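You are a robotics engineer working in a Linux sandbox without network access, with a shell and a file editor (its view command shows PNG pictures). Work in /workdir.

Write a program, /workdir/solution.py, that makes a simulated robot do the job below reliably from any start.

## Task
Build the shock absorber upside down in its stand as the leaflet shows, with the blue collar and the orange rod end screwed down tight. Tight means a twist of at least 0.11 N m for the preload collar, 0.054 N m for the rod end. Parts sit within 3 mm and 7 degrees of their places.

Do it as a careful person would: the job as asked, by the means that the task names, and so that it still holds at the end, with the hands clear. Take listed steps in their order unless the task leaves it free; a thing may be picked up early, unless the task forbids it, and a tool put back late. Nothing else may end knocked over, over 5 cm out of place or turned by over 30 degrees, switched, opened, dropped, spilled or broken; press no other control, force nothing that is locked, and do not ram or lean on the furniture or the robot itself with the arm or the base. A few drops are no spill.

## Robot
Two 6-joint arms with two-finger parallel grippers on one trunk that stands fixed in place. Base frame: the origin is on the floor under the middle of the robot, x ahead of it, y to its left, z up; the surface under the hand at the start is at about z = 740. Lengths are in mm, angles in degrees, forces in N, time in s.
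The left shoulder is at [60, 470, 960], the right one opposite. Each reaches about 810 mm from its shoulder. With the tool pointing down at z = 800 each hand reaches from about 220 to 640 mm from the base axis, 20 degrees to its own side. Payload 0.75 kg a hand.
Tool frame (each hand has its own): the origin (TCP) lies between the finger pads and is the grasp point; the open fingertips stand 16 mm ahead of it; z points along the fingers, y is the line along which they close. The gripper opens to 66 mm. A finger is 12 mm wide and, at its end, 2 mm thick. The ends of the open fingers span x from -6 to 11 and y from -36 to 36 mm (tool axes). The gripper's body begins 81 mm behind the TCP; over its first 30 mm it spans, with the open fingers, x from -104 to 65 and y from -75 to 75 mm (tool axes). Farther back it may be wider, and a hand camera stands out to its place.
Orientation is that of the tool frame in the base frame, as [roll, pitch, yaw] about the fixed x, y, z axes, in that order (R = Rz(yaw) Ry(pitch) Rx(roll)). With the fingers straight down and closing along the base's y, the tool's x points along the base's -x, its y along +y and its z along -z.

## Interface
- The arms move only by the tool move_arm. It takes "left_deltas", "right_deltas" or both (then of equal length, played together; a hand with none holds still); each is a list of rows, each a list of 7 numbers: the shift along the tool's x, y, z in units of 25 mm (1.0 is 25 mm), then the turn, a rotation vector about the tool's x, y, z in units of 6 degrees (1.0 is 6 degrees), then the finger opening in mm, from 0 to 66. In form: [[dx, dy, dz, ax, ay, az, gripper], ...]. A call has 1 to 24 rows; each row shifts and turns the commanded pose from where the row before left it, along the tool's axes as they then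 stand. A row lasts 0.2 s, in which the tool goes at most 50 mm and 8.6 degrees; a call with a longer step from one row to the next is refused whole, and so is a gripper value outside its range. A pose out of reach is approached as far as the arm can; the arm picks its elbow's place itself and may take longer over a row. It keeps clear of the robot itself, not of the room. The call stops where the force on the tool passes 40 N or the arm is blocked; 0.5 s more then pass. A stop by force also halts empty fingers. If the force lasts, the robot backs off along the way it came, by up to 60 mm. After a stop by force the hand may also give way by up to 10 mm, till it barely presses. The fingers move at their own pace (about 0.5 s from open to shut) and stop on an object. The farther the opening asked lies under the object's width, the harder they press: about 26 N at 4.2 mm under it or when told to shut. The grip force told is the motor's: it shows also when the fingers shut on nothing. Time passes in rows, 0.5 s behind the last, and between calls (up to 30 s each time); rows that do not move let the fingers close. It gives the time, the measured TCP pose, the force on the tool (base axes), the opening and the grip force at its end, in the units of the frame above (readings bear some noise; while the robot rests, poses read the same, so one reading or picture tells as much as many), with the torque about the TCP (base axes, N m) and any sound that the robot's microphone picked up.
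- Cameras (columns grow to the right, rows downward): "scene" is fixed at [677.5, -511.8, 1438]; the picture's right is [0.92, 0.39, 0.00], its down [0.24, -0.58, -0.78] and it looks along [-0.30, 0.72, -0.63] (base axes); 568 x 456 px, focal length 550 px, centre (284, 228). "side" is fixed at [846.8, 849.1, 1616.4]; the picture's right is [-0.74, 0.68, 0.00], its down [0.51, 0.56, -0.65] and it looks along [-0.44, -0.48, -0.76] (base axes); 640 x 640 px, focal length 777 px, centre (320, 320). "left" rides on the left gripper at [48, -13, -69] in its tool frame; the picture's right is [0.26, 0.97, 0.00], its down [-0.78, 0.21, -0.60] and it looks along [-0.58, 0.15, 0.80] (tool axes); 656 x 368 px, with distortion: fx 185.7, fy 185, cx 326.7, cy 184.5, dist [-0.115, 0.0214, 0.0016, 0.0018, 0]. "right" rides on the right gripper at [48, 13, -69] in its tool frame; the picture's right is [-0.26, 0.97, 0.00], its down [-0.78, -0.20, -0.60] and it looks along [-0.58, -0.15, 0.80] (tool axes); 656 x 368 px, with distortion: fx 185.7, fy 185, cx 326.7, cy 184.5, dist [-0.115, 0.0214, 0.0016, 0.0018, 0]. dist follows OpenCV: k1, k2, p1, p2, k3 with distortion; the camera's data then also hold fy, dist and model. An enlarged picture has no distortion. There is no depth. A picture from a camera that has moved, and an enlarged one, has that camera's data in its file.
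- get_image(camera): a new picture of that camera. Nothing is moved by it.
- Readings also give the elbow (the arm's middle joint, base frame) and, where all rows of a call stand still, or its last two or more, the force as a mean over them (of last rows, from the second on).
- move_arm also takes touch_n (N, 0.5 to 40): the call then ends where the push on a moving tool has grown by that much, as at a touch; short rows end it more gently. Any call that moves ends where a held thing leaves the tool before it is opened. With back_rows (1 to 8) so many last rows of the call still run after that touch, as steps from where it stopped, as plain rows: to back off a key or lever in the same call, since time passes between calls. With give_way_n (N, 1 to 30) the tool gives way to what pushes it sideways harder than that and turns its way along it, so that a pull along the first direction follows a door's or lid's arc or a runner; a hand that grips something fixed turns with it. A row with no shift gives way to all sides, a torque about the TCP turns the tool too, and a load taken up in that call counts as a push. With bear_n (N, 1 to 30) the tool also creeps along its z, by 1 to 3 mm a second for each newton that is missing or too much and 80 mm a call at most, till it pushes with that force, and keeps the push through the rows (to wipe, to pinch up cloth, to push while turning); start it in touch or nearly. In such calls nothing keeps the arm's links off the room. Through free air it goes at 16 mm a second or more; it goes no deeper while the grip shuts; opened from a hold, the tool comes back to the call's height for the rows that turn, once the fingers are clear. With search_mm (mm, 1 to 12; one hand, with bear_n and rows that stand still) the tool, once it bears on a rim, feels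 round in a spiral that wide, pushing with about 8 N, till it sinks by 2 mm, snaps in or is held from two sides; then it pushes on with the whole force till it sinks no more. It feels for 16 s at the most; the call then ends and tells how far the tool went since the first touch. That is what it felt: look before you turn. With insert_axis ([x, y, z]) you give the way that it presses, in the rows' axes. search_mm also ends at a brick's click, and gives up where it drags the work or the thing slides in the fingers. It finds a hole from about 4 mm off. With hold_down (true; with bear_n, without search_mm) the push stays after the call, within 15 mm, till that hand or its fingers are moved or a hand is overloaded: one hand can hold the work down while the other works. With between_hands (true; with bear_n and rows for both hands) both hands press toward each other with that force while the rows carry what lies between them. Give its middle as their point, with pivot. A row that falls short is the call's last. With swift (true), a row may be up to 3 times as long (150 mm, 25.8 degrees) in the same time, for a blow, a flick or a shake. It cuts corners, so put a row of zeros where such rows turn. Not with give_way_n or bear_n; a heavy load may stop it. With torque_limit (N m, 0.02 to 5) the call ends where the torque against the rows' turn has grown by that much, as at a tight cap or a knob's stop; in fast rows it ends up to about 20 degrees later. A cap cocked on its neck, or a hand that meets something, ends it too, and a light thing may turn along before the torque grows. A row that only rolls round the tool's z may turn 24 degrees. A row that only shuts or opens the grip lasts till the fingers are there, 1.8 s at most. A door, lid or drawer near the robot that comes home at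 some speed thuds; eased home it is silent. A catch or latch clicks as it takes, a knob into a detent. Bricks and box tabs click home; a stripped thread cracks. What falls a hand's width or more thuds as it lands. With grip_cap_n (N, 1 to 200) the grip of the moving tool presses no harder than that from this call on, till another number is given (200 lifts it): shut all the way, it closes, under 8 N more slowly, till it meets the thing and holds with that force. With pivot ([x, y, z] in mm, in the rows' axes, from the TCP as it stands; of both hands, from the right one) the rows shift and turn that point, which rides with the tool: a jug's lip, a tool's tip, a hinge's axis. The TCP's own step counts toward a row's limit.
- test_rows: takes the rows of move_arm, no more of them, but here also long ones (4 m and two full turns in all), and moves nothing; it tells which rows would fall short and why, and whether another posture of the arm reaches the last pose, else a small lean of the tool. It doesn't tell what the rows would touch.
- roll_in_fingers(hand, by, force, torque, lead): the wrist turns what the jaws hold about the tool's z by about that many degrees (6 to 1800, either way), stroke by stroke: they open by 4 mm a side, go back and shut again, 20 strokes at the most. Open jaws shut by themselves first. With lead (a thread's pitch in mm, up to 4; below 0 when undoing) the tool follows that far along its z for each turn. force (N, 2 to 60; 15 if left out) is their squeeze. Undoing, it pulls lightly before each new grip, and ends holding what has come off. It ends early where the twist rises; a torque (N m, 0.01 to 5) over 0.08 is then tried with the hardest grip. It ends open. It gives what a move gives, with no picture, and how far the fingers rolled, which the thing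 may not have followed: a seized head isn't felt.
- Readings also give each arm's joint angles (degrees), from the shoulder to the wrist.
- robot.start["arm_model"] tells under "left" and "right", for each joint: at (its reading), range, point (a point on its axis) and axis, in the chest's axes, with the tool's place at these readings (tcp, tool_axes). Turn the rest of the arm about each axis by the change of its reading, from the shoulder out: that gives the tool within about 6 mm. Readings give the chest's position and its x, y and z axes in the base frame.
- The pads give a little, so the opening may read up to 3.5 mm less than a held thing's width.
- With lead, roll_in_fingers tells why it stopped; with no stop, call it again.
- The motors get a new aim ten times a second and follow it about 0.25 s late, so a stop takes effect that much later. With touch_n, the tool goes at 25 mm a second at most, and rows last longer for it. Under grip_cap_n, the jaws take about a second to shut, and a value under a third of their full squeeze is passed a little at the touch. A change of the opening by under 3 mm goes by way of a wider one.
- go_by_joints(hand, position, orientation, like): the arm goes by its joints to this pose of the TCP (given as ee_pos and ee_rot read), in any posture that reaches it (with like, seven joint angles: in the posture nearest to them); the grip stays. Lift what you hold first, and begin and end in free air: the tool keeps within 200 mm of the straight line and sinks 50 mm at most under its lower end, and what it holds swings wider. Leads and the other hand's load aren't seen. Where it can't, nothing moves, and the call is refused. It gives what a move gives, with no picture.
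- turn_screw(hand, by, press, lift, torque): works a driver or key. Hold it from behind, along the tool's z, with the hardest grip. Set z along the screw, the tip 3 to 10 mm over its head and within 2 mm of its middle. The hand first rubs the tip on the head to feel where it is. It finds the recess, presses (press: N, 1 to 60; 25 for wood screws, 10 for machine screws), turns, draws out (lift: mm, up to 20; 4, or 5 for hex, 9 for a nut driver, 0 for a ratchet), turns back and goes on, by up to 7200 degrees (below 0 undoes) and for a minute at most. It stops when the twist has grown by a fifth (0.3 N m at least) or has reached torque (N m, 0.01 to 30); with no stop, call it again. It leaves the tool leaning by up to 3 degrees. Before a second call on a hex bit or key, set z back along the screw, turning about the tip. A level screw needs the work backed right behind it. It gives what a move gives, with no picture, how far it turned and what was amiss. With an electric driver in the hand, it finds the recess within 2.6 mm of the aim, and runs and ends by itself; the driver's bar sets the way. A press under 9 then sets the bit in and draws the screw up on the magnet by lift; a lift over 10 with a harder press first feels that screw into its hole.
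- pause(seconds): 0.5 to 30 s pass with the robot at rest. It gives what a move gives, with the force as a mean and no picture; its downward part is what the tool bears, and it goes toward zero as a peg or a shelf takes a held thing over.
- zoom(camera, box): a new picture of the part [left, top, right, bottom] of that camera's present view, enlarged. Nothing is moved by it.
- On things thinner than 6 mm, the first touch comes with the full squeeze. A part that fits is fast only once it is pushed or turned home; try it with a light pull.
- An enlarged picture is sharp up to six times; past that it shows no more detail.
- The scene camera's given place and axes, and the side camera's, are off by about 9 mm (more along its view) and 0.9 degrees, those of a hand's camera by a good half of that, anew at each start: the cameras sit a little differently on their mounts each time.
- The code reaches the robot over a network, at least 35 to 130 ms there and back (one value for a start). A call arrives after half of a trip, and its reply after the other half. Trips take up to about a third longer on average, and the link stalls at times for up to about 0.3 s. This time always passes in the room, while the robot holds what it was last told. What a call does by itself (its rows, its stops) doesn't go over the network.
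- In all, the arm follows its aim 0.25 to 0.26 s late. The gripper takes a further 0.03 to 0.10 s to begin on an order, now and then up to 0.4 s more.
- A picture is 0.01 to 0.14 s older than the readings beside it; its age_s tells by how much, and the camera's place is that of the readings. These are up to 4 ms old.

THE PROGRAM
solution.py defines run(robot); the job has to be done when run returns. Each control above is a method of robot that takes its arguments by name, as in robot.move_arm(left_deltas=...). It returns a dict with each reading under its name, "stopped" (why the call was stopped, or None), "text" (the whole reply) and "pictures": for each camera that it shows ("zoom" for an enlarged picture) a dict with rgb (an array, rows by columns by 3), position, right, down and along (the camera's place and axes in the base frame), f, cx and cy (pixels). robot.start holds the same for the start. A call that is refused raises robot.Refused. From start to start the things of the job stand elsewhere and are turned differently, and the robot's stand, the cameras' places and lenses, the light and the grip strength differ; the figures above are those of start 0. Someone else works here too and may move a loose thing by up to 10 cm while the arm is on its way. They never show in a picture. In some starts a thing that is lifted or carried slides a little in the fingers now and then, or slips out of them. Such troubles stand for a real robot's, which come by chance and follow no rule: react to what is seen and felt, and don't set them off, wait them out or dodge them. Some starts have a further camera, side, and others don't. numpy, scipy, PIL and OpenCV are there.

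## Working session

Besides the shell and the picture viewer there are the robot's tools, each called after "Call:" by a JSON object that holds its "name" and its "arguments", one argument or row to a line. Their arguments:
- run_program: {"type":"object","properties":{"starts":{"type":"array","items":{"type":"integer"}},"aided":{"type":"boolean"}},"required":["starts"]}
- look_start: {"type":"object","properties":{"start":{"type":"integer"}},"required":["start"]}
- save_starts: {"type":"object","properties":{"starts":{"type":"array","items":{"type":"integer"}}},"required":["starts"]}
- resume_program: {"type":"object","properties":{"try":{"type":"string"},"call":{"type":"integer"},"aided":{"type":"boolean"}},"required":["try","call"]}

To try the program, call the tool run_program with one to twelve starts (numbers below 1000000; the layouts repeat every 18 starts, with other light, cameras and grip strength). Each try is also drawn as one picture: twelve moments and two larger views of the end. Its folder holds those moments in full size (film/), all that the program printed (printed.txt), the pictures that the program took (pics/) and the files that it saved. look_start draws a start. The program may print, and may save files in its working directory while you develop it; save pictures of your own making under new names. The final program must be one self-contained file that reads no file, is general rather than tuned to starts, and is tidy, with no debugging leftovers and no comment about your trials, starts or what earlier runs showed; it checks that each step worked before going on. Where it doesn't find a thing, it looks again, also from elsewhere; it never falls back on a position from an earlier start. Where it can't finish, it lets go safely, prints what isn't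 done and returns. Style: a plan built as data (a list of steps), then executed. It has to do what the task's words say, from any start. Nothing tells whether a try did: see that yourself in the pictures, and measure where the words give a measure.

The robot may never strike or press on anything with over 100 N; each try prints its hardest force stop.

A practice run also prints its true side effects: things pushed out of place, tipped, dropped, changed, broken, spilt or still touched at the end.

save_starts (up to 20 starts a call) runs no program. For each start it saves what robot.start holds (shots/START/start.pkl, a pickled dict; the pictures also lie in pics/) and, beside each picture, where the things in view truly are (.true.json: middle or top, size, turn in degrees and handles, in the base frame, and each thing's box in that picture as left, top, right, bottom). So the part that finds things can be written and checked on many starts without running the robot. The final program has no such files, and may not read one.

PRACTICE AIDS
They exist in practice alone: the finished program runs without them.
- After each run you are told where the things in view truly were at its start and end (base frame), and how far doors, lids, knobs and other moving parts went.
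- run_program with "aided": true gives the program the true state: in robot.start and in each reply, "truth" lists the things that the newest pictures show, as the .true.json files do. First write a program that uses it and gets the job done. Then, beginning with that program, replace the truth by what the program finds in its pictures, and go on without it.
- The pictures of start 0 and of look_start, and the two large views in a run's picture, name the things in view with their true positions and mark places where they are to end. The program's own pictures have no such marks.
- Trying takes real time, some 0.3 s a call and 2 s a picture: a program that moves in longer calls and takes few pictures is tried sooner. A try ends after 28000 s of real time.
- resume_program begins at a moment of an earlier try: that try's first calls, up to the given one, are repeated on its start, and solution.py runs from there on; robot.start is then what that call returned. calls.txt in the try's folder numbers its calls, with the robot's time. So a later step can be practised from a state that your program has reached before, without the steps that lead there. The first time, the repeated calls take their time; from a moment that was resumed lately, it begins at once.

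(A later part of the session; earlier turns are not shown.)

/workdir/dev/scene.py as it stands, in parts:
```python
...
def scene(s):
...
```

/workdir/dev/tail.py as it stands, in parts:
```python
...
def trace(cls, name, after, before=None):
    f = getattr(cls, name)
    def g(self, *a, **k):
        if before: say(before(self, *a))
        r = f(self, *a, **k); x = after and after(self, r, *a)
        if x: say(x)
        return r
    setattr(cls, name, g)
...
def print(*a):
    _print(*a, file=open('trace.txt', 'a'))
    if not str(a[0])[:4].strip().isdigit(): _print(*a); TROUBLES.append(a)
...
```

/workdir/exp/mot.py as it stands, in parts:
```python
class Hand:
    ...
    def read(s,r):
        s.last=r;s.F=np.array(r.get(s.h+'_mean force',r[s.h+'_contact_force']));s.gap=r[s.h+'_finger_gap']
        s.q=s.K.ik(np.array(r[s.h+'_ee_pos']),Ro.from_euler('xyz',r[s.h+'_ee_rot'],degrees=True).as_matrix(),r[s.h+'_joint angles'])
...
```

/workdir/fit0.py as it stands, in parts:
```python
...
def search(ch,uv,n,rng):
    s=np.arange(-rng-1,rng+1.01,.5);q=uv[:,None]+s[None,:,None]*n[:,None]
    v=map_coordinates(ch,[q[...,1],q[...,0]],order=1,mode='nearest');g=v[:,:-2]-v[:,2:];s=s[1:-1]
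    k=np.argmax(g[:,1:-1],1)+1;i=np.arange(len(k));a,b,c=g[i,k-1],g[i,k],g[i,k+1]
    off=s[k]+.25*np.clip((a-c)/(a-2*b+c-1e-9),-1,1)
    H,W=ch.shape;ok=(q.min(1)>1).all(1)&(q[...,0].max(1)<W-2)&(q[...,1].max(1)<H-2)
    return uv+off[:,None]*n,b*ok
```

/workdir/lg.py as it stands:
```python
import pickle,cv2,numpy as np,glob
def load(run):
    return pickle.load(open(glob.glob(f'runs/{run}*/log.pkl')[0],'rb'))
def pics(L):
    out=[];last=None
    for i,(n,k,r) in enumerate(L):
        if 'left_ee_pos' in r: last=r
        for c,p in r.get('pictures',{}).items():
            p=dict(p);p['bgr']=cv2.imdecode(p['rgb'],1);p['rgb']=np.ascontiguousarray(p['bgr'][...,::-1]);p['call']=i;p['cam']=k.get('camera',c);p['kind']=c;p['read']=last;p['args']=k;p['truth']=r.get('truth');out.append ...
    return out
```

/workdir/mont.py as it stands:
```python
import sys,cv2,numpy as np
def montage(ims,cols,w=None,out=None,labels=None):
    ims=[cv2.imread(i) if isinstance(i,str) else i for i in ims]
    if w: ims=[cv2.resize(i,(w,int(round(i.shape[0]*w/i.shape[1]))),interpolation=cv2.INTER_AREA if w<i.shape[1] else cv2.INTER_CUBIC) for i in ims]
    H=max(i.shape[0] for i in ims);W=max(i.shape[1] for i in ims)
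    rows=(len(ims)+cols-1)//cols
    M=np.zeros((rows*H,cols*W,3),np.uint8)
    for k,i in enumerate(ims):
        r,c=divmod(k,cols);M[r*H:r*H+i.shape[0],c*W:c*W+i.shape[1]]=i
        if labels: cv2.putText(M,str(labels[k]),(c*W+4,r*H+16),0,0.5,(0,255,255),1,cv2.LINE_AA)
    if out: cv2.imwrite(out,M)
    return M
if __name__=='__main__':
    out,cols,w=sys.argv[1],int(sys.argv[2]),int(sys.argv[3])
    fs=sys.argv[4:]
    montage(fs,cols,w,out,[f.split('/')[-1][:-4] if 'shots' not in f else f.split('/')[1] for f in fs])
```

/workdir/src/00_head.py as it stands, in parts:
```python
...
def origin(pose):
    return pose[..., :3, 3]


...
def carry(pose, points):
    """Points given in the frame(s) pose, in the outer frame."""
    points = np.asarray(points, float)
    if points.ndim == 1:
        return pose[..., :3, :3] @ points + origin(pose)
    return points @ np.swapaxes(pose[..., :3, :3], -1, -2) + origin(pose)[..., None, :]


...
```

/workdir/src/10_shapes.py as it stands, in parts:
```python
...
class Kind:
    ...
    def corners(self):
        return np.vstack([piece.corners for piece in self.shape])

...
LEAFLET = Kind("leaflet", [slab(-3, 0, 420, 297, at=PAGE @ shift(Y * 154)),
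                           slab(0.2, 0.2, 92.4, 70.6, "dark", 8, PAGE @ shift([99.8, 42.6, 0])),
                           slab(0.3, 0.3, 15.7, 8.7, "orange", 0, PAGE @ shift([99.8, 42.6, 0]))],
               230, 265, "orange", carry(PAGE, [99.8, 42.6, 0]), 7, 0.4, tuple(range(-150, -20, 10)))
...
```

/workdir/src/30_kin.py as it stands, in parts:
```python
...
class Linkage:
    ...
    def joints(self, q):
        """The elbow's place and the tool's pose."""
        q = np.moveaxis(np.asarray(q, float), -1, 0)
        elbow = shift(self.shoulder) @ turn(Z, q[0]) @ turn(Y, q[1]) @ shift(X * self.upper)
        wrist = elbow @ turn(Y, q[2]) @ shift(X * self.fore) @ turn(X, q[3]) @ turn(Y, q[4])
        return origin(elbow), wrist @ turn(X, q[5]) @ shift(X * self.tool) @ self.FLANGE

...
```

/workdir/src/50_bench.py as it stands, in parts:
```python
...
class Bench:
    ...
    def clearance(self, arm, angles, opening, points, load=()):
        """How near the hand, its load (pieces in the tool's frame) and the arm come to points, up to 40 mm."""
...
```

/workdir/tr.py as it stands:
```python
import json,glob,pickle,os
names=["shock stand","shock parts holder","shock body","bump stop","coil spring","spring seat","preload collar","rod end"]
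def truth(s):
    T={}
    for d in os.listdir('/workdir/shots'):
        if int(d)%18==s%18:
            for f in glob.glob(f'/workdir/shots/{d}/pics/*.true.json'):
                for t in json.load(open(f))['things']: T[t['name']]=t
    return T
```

```bash
cd /workdir/dev; export OMP_NUM_THREADS=1 OPENBLAS_NUM_THREADS=1; grep -E "grasp bump|set_down bump|in hand|recognise bump" ../runs/034_start152/trace.txt | awk '$1+0>280 && $1+0<440 || /recognise/' | cut -c1-130; python - <<'E'
from lib import *
L=pickle.load(open('/workdir/runs/034_start152/log.pkl','rb'))
T=[(i,t['centre'],t['yaw'],t['tilt']) for i,l in enumerate(L) for t in l[2].get('truth',[]) if t['name']=='bump stop']
print([b for a,b in zip(T,T[1:]) if abs(a[3]-b[3])>20 or abs(a[2]-b[2])>25][:8])
E
grep wind ../runs/034_start159/trace.txt | tail -2 | cut -c1-700; grep wind ../runs/034_start150/trace.txt | sed -n 6p | cut -c1-500; awk '$1+0>=232 && $1+0<=242' ../runs/034_start156/trace.txt | grep -v "see " | cut -c1-200
```

```text
  81     recognise bump stop True [453.   39.1 747. ] y177.3 t90.0 | err [1.  6.1 1. ] y-2 t90
 309     grasp bump stop 11.8 left direct=False lean 95 q [-49. -19.  38.   4.  68. -47.]
 312     grasp bump stop 23.5 right direct=False lean 50 q [ 43. -21.  53.  48.  39. -80.]
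 319     grasp bump stop 23.3 right direct=False lean 50 q [ 44. -21.  53.  48.  37. -79.]
 330       in hand [ 3.5 -0.  12.7] axis [43.6  0.1] gap 12.2
 332       in hand [ 3.2 -0.1 13.2] axis [43.5  0.1] gap 12.2
 332   set_down bump stop
 335       in hand [ 3.3 -0.1 13.1] axis [43.6  0.1] gap 12.2
 345     grasp bump stop 0.5 left direct=True lean 0 q [-61. -28.  56.   0.  61.  -1.]
 351     grasp bump stop 0.5 left direct=True lean 0 q [-61. -28.  57.  -0.  61.  -7.]
 362       in hand [ 3.3  0.  10.3] axis [-0.   0.2] gap 12.6
 364       in hand [ 3.2  0.1 10.5] axis [0.4 0.2] gap 12.6
 367       in hand [ 3.2  0.1 10.5] axis [0.5 0.2] gap 12.6
 375       in hand [ 3.2  0.1 10.5] axis [0.5 0.2] gap 12.6
 387       in hand [ 3.2  0.1 10.5] axis [0.3 0.2] gap 12.6
 407       in hand [ 2.2 -0.1 10.7] axis [-10.   -0.2] gap 24.5
 409       in hand [ 2.2 -0.1 10.6] axis [-9.9 -0.3] gap 24.5
 412       in hand [ 2.3 -0.1 10.4] axis [-9.9 -0.4] gap 24.5
 418       in hand [ 2.2 -0.1 10.5] axis [-9.9 -0.4] gap 24.5
[(333, [344.0, 15.0, 805.0], -37.0, 148), (334, [313.0, 4.0, 780.0], -52.0, 169), (365, [444.0, 178.0, 904.0], 12.0, 180)]
 575     wind False 1433 rel 116.0 z 785.0 stand 101.0 gap 30.1 -149:-0.04/-0 -142:-0.05/11 -136:0.10/13 -128:0.15/14 -125:0.15/15 -122:0.19/15
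 617     wind True 1461 rel 52.0 z 785.0 stand 101.0 gap 30.1 -151:0.00/-0 -145:0.14/16 -141:0.11/14 -134:0.16/15 -130:0.13/13 -128:0.19/16 -125:0.10/15 -117:0.23/14 -114:0.13/15 -111:0.18/16 -108:0.15/14 -104:0.12/15 -97:0.16/13 -94:0.22/16 -91:0.18/17 -88:0.25/18 -85:0.22/17
 447     wind False 1243 rel -55.0 z 785.0 stand -81.0 gap 30.4 -94:-0.07/-2 -87:0.08/11 -79:0.17/16 -71:0.08/15 -63:0.17/16 -55:0.15/16 -47:0.13/15 -39:0.14/17 -31:0.20/16 -28:0.13/17 -20:0.17/16 -12:0.20/17 -9:0.18/17 -6:0.17/16 2:0.12/16 10:0.19/17 13:0.15/16 21:0.22/16 24:0.15/16 32:0.09/16 40:0.14/15 48:0.14/14 56:0.14/14 64:0.07/14 72:0.11/16 80:0.10/15 88:0.17/14 96:0.16/15 104:0.14/15 112:0.07/13 120:0.09/17 128:0.08/14 136:0.07/15 144:0.06/16 152:0.12/16 156:0.11/16
 234       lower to 755.5 True (0.9,0.5,9.0|3) (1.5,-1.3,5.7|2) (1.5,-1.2,2.4|3) (1.4,-0.8,0.7|6) (1.7,-1.3,0.5|8) (2.3,-1.9,0.7|11) (2.4,-2.0,0.8|0)
 236     grasp preload collar 11.8 left direct=False lean 85 q [-42. -54. 107.  -5.  33.  37.]
 240     travel left [328. 218. 858.] err [ 0.6 -0.6  3.3] q [-42. -68. 106.  -4.  48.  35.]
 241     grasp preload collar 11.5 left direct=False lean 90 q [-44. -52. 103.   0.  39.  31.]
 242     travel left [333. 208. 858.] err [-0.2  1.2 -2.1] q [-44. -63. 100.   0.  54.  31.]
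```

```bash
cd /workdir/dev; export OMP_NUM_THREADS=1 OPENBLAS_NUM_THREADS=1; awk '$1+0>=310 && $1+0<=312' ../runs/034_start152/trace.txt | cut -c1-150;  grep leaflet ../runs/034_start156/trace.txt | cut -c1-150;  awk '$1+0>=205 && $1+0<=236' ../runs/034_start156/trace.txt | grep -E "travel|grasp" | cut -c1-200; cat > hts.py <<'E'
import glob,re
o=[]
for d in sorted(glob.glob('/workdir/runs/03[0-9]_start*')+glob.glob('/workdir/runs/02[89]_start*')):
    try: tr=open(d+'/trace.txt').read().split('\n')
    except: continue
    for i,l in enumerate(tr):
        if 'leave preload' in l:
            s=next((x for x in tr[i:] if 'see stand' in x),None);c=next((x for x in tr[i:] if 'see preload' in x),None)
            if not c: continue
            z=lambda x:float(re.search(r'\[([^\]]*)\]',x).group(1).split()[2]);e=lambda x:float(re.search(r'err \[([^\]]*)\]',x).group(1).split()[2])
            o.append((round(z(c)-e(c)),round(z(c)-z(s)-30.3,1)))
print(sorted(o))
E
python hts.py
```

```text
 311     travel left [448.  39. 853.] err [ 0.5  0.5 -1.8] q [-49. -26.  35.   4.  79. -47.]
 312       see bump stop 0.41 [452.9  38.7 747.2] y-170.5 t94.8 | err [0.9 5.7 1.2] y-2 t90
 312       see bump stop 0.28 [453.5  36.6 744.7] y-0.2 t0.0 | err [ 1.5  3.6 -1.3] y-2 t90
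 312       see bump stop 0.72 [453.   36.3 746.7] y-0.0 t92.1 | err [1.  3.3 0.7] y-2 t90
 312       see bump stop 0.66 [453.3  38.3 746.4] y3.1 t99.0 | err [1.3 5.3 0.4] y-2 t90
 312       see bump stop 0.43 [452.8  38.6 747.2] y87.8 t94.2 | err [0.8 5.6 1.2] y-2 t90
 312       see bump stop 0.40 [452.8  38.7 747.2] y90.2 t95.0 | err [0.8 5.7 1.2] y-2 t90
 312       see bump stop 0.47 [452.6  36.3 747.4] y94.2 t91.9 | err [0.6 3.3 1.4] y-2 t90
 312       see bump stop 0.74 [453.2  36.4 746.5] y179.4 t87.9 | err [1.2 3.4 0.5] y-2 t90
 312     grasp bump stop 23.5 right direct=False lean 50 q [ 43. -21.  53.  48.  39. -80.]
  83     recognise leaflet True [384.2 558.2 872.5] y-87.7 t0.0 | err [-7.8  6.2 -0.5] y-88 t0 (old)
 225     travel left [333. 201. 797.] err [ 0.7  1.1 -2.1] q [ -53.  -25.   60.   18.  104. -162.]
 236     grasp preload collar 11.8 left direct=False lean 85 q [-42. -54. 107.  -5.  33.  37.]
[(785, -1.4), (785, -0.4), (785, -0.1), (785, -0.0), (788, 0.9), (788, 1.0), (788, 1.1), (788, 1.1), (788, 1.1), (788, 1.2), (788, 1.3), (788, 1.3), (788, 1.4), (788, 1.4), (788, 1.4), (788, 1.5), (788, 1.5), (788, 1.5), (788, 1.6), (788, 1.6), (788, 1.6), (788, 1.8), (788, 1.9), (788, 1.9), (788, 1.9), (788, 1.9), (788, 1.9), (788, 2.0), (788, 2.0), (788, 2.0), (788, 2.0), (788, 2.1), (788, 2.1), (788, 2.1), (788, 2.1), (788, 2.2), (788, 2.2), (788, 2.2), (788, 2.3), (788, 2.4), (788, 2.4), (788, 2.4), (788, 2.4), (788, 2.5), (788, 2.5), (788, 2.5), (788, 2.5), (788, 2.6), (788, 2.6), (788, 2.8), (788, 2.8), (788, 2.9), (788, 3.0), (788, 3.1), (788, 3.1), (788, 3.1), (788, 3.2), (788, 3.3), (788, 3.3)]
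```

```bash
cd /workdir/dev; export OMP_NUM_THREADS=1 OPENBLAS_NUM_THREADS=1; cat > hts.py <<'E'
import glob,re
o=[]
z=lambda x:float(re.search(r'\[([^\]]*)\]',x).group(1).split()[2])
for d in sorted(glob.glob('/workdir/runs/03[0-9]_start*')):
    try: tr=open(d+'/trace.txt').read().split('\n')
    except: continue
    for i,l in enumerate(tr):
        if 'leave preload' in l:
            hs=[];end=''
            for x in tr[i+1:]:
                if 'see stand' in x: s=z(x)
                if 'see preload' in x: hs.append(round(z(x)-s-30.3,1))
                if 'wind True' in x or 'without' in x:
                    if 'wind' in x:
                        w=re.findall(r'(-?\d+):(-?[\d.]+)/',x);end=f"{int(x.split()[3])+int(w[-1][0])-int(w[0][0])-1080} "+' '.join(a[1] for a in w[-3:])
                    break
            print(d[-3:],*hs[:7],'|',end)
E
python hts.py
```

```text
124 3.3 2.9 1.7 1.1 0.4 -0.2 | 17 0.20 0.26 0.25
125 1.8 2.8 2.0 1.2 0.5 -0.2 | 24 0.26 0.28 0.37
126 2.8 3.0 1.8 0.9 0.4 -0.1 -0.3 | 60 0.15 0.30 0.40
127 3.1 2.2 1.2 0.8 0.1 | 17 0.24 0.35 0.40
128 2.5 2.7 1.9 1.2 0.6 -0.1 | 0 0.19 0.20 0.39
129 1.9 2.9 1.9 1.2 0.4 -0.1 | 7 0.20 0.25 0.34
130 1.9 2.4 1.7 0.8 0.1 -0.7 | 6 0.09 0.32 0.38
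131 1.9 2.6 0.6 0.5 0.1 | 13 0.28 0.33 0.40
132 1.0 3.0 1.9 1.3 0.6 -0.2 | 8 0.26 0.35 0.38
133 2.2 2.3 1.4 0.3 -0.3 | 11 0.20 0.32 0.33
134 2.2 2.8 1.8 1.0 0.3 | 9 0.22 0.29 0.44
137 3.0 2.6 1.9 1.1 0.4 -0.3 | 3 0.27 0.29 0.28
139 1.4 2.6 1.7 0.6 -0.4 | 4 0.22 0.28 0.40
147 2.4 2.6 1.9 1.2 0.6 -0.1 -0.5 | 27 0.27 0.20 0.37
148 2.4 2.8 1.8 1.3 0.4 -0.5 | 29 0.18 0.27 0.25
149 1.6 2.7 1.7 0.9 -0.2 | 9 0.23 0.33 0.32
151 2.0 2.3 1.6 0.7 0.0 -0.1 -0.4 | 41 0.10 0.28 0.34
153 2.5 2.8 1.9 0.9 -0.0 | 10 0.26 0.31 0.33
155 -0.0 -0.9 -0.4 -0.8 -0.8 -0.6 -0.5 | 
157 1.1 2.6 1.6 0.7 -0.2 -0.7 | 35 -0.00 0.36
158 1.3 2.3 1.4 1.1 0.3 -0.8 | 2 0.25 0.24 0.44
161 1.1 2.8 1.9 1.3 0.5 -0.1 | 10 0.05 0.22 0.24
162 2.6 2.6 1.5 0.8 -0.1 | 21 0.22 0.32 0.46
163 2.2 2.3 1.8 0.9 -0.2 -0.2 0.1 | 25 0.01 0.14 0.50
150 -1.4 -0.7 -0.8 -0.8 -2.1 -0.8 -0.7 | 
150 1.5 2.5 1.7 0.9 0.1 -0.8 -0.5 | 18 0.20 0.28 0.34
152 1.6 3.2 2.1 1.4 0.8 -0.3 -0.3 | 6 0.19 0.30 0.39
155 2.5 2.5 1.8 1.3 0.5 -0.3 | 18 0.21 0.32 0.45
156 -0.4 -1.0 -0.5 -0.9 -0.9 -1.3 -0.5 | 
156 1.5 2.5 1.8 0.8 -0.5 -0.4 | 35 0.22 0.19 0.35
159 -0.1 -0.1 -0.4 -0.4 -0.3 -0.7 -0.4 | 447 0.18 0.25 0.22
169 2.5 2.6 1.7 0.6 -0.3 | 8 0.25 0.33 0.43
170 2.0 2.4 1.2 -0.0 0.1 -0.4 | 20 0.23 0.25 0.30
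171 2.1 2.5 1.8 1.0 0.0 | 8 0.23 0.34 0.37
173 1.4 2.5 1.8 1.2 0.6 -0.0 -0.3 | 27 0.13 0.21 0.37
175 1.1 2.6 1.5 0.9 -0.2 -0.5 -0.5 | 51 0.18 0.27 0.29
176 2.0 2.4 1.8 1.1 0.4 -0.2 -0.5 | 19 0.18 0.26 0.38
181 3.1 2.7 1.4 0.9 -0.1 | 15 0.21 0.36 0.42
```

```bash
cd /workdir/dev; export OMP_NUM_THREADS=1 OPENBLAS_NUM_THREADS=1; cat > t156.py <<'E'
from scene import *
L=pickle.load(open('/workdir/runs/034_start156/log.pkl','rb'))
print([(i,t['centre']) for i,l in enumerate(L) for t in l[2].get('truth',[]) if t['name']=='leaflet' and 60<i<250][-6:])
J,B,A=scene(12);a=A[0];pts=carry(B.places[LEAFLET],B.SKINS[LEAFLET])
for c in range(121,241):
    n,k,r=L[c]
    if 'left_deltas' in k:
        q=r['q'];e,P=a.linkage.joints(q[None]);cl=B.clearance(a,q[None],45,pts)[0]
        if cl<40: print(c,q.round(),origin(P)[0].round(),'elbow',e[0].round(),'wrist',carry(P[0],-Z*a.linkage.tool).round(),round(cl),r['left_contact_force'])
print(carry(B.places[LEAFLET],LEAFLET.shape[0].corners[:4]).round())
E
python t156.py | cut -c1-200 | (head -12; echo; tail -4)
```

```text
[(71, [392.0, 552.0, 873.0]), (72, [392.0, 552.0, 873.0]), (73, [392.0, 552.0, 873.0]), (239, [399.0, 576.0, 873.0]), (240, [399.0, 576.0, 873.0]), (241, [399.0, 576.0, 873.0])]
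Traceback (most recent call last):
  File "/workdir/dev/t156.py", line 8, in <module>
    q=r['q'];e,P=a.linkage.joints(q[None]);cl=B.clearance(a,q[None],45,pts)[0]
      ~^^^^^
KeyError: 'q'
```

```bash
cd /workdir; ls; ls src dev snap; wc -l src/*
```

```text
an1.py
an2.py
an3.py
an4.py
dev
exp
fit0.py
lg.py
lib0.py
mont.py
pics
runs
sfm.py
shots
show.py
snap
solution.py
src
start0
tr.py
v
dev:
a1.py
b1.pkl
b1.py
bias.py
blocked.py
build.py
c1.py
c2.py
c3.py
c4.py
c5.py
cal.pkl
cams.pkl
creep.py
d1.py
d10.py
d11.py
d2.py
d3.py
d4.py
d5.py
d6.py
d7.py
d8.py
d9.py
e1.py
e2.py
e3.py
e34.py
e35.py
e36.py
e37.py
e4.py
e5.py
ed.py
ends.py
ev.py
gaps.py
grips.py
hts.py
ih.py
ih_025.pkl
ih_027.pkl
ih_pack.py
ihp.py
ihr.py
ihv.py
ihz.py
inhand.py
k1.py
k2.py
lib.py
lint.py
mock.py
mounts.pkl
ms.pkl
ms.py
ms2.py
ms3.py
mt.py
mt2.py
mt_pack.py
p1.py
play.pkl
play.py
play2.py
play3.py
play4.py
pnp.pkl
r1.py
r2.py
r3.py
raw.py
rp.py
scene.py
slip.py
st.py
stalls.py
standpath.py
sum.py
sv.pkl
sv.py
sv2.py
sv3.py
t1.py
t10.py
t11.py
t12.py
t13.py
t14.py
t15.py
t151.py
t156.py
t16.py
t2.py
t3.py
t4.py
t5.py
t6.py
t7.py
t8.py
t9.py
tail.py
tc.py
touch.py

snap:
final031.py
src025
src027
src028
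src029
src030
src032
src034

src:
00_head.py
10_shapes.py
20_vision.py
30_kin.py
40_arm.py
50_bench.py
60_job.py
  112 src/00_head.py
  226 src/10_shapes.py
  284 src/20_vision.py
   56 src/30_kin.py
  276 src/40_arm.py
  366 src/50_bench.py
  611 src/60_job.py
 1931 total
```

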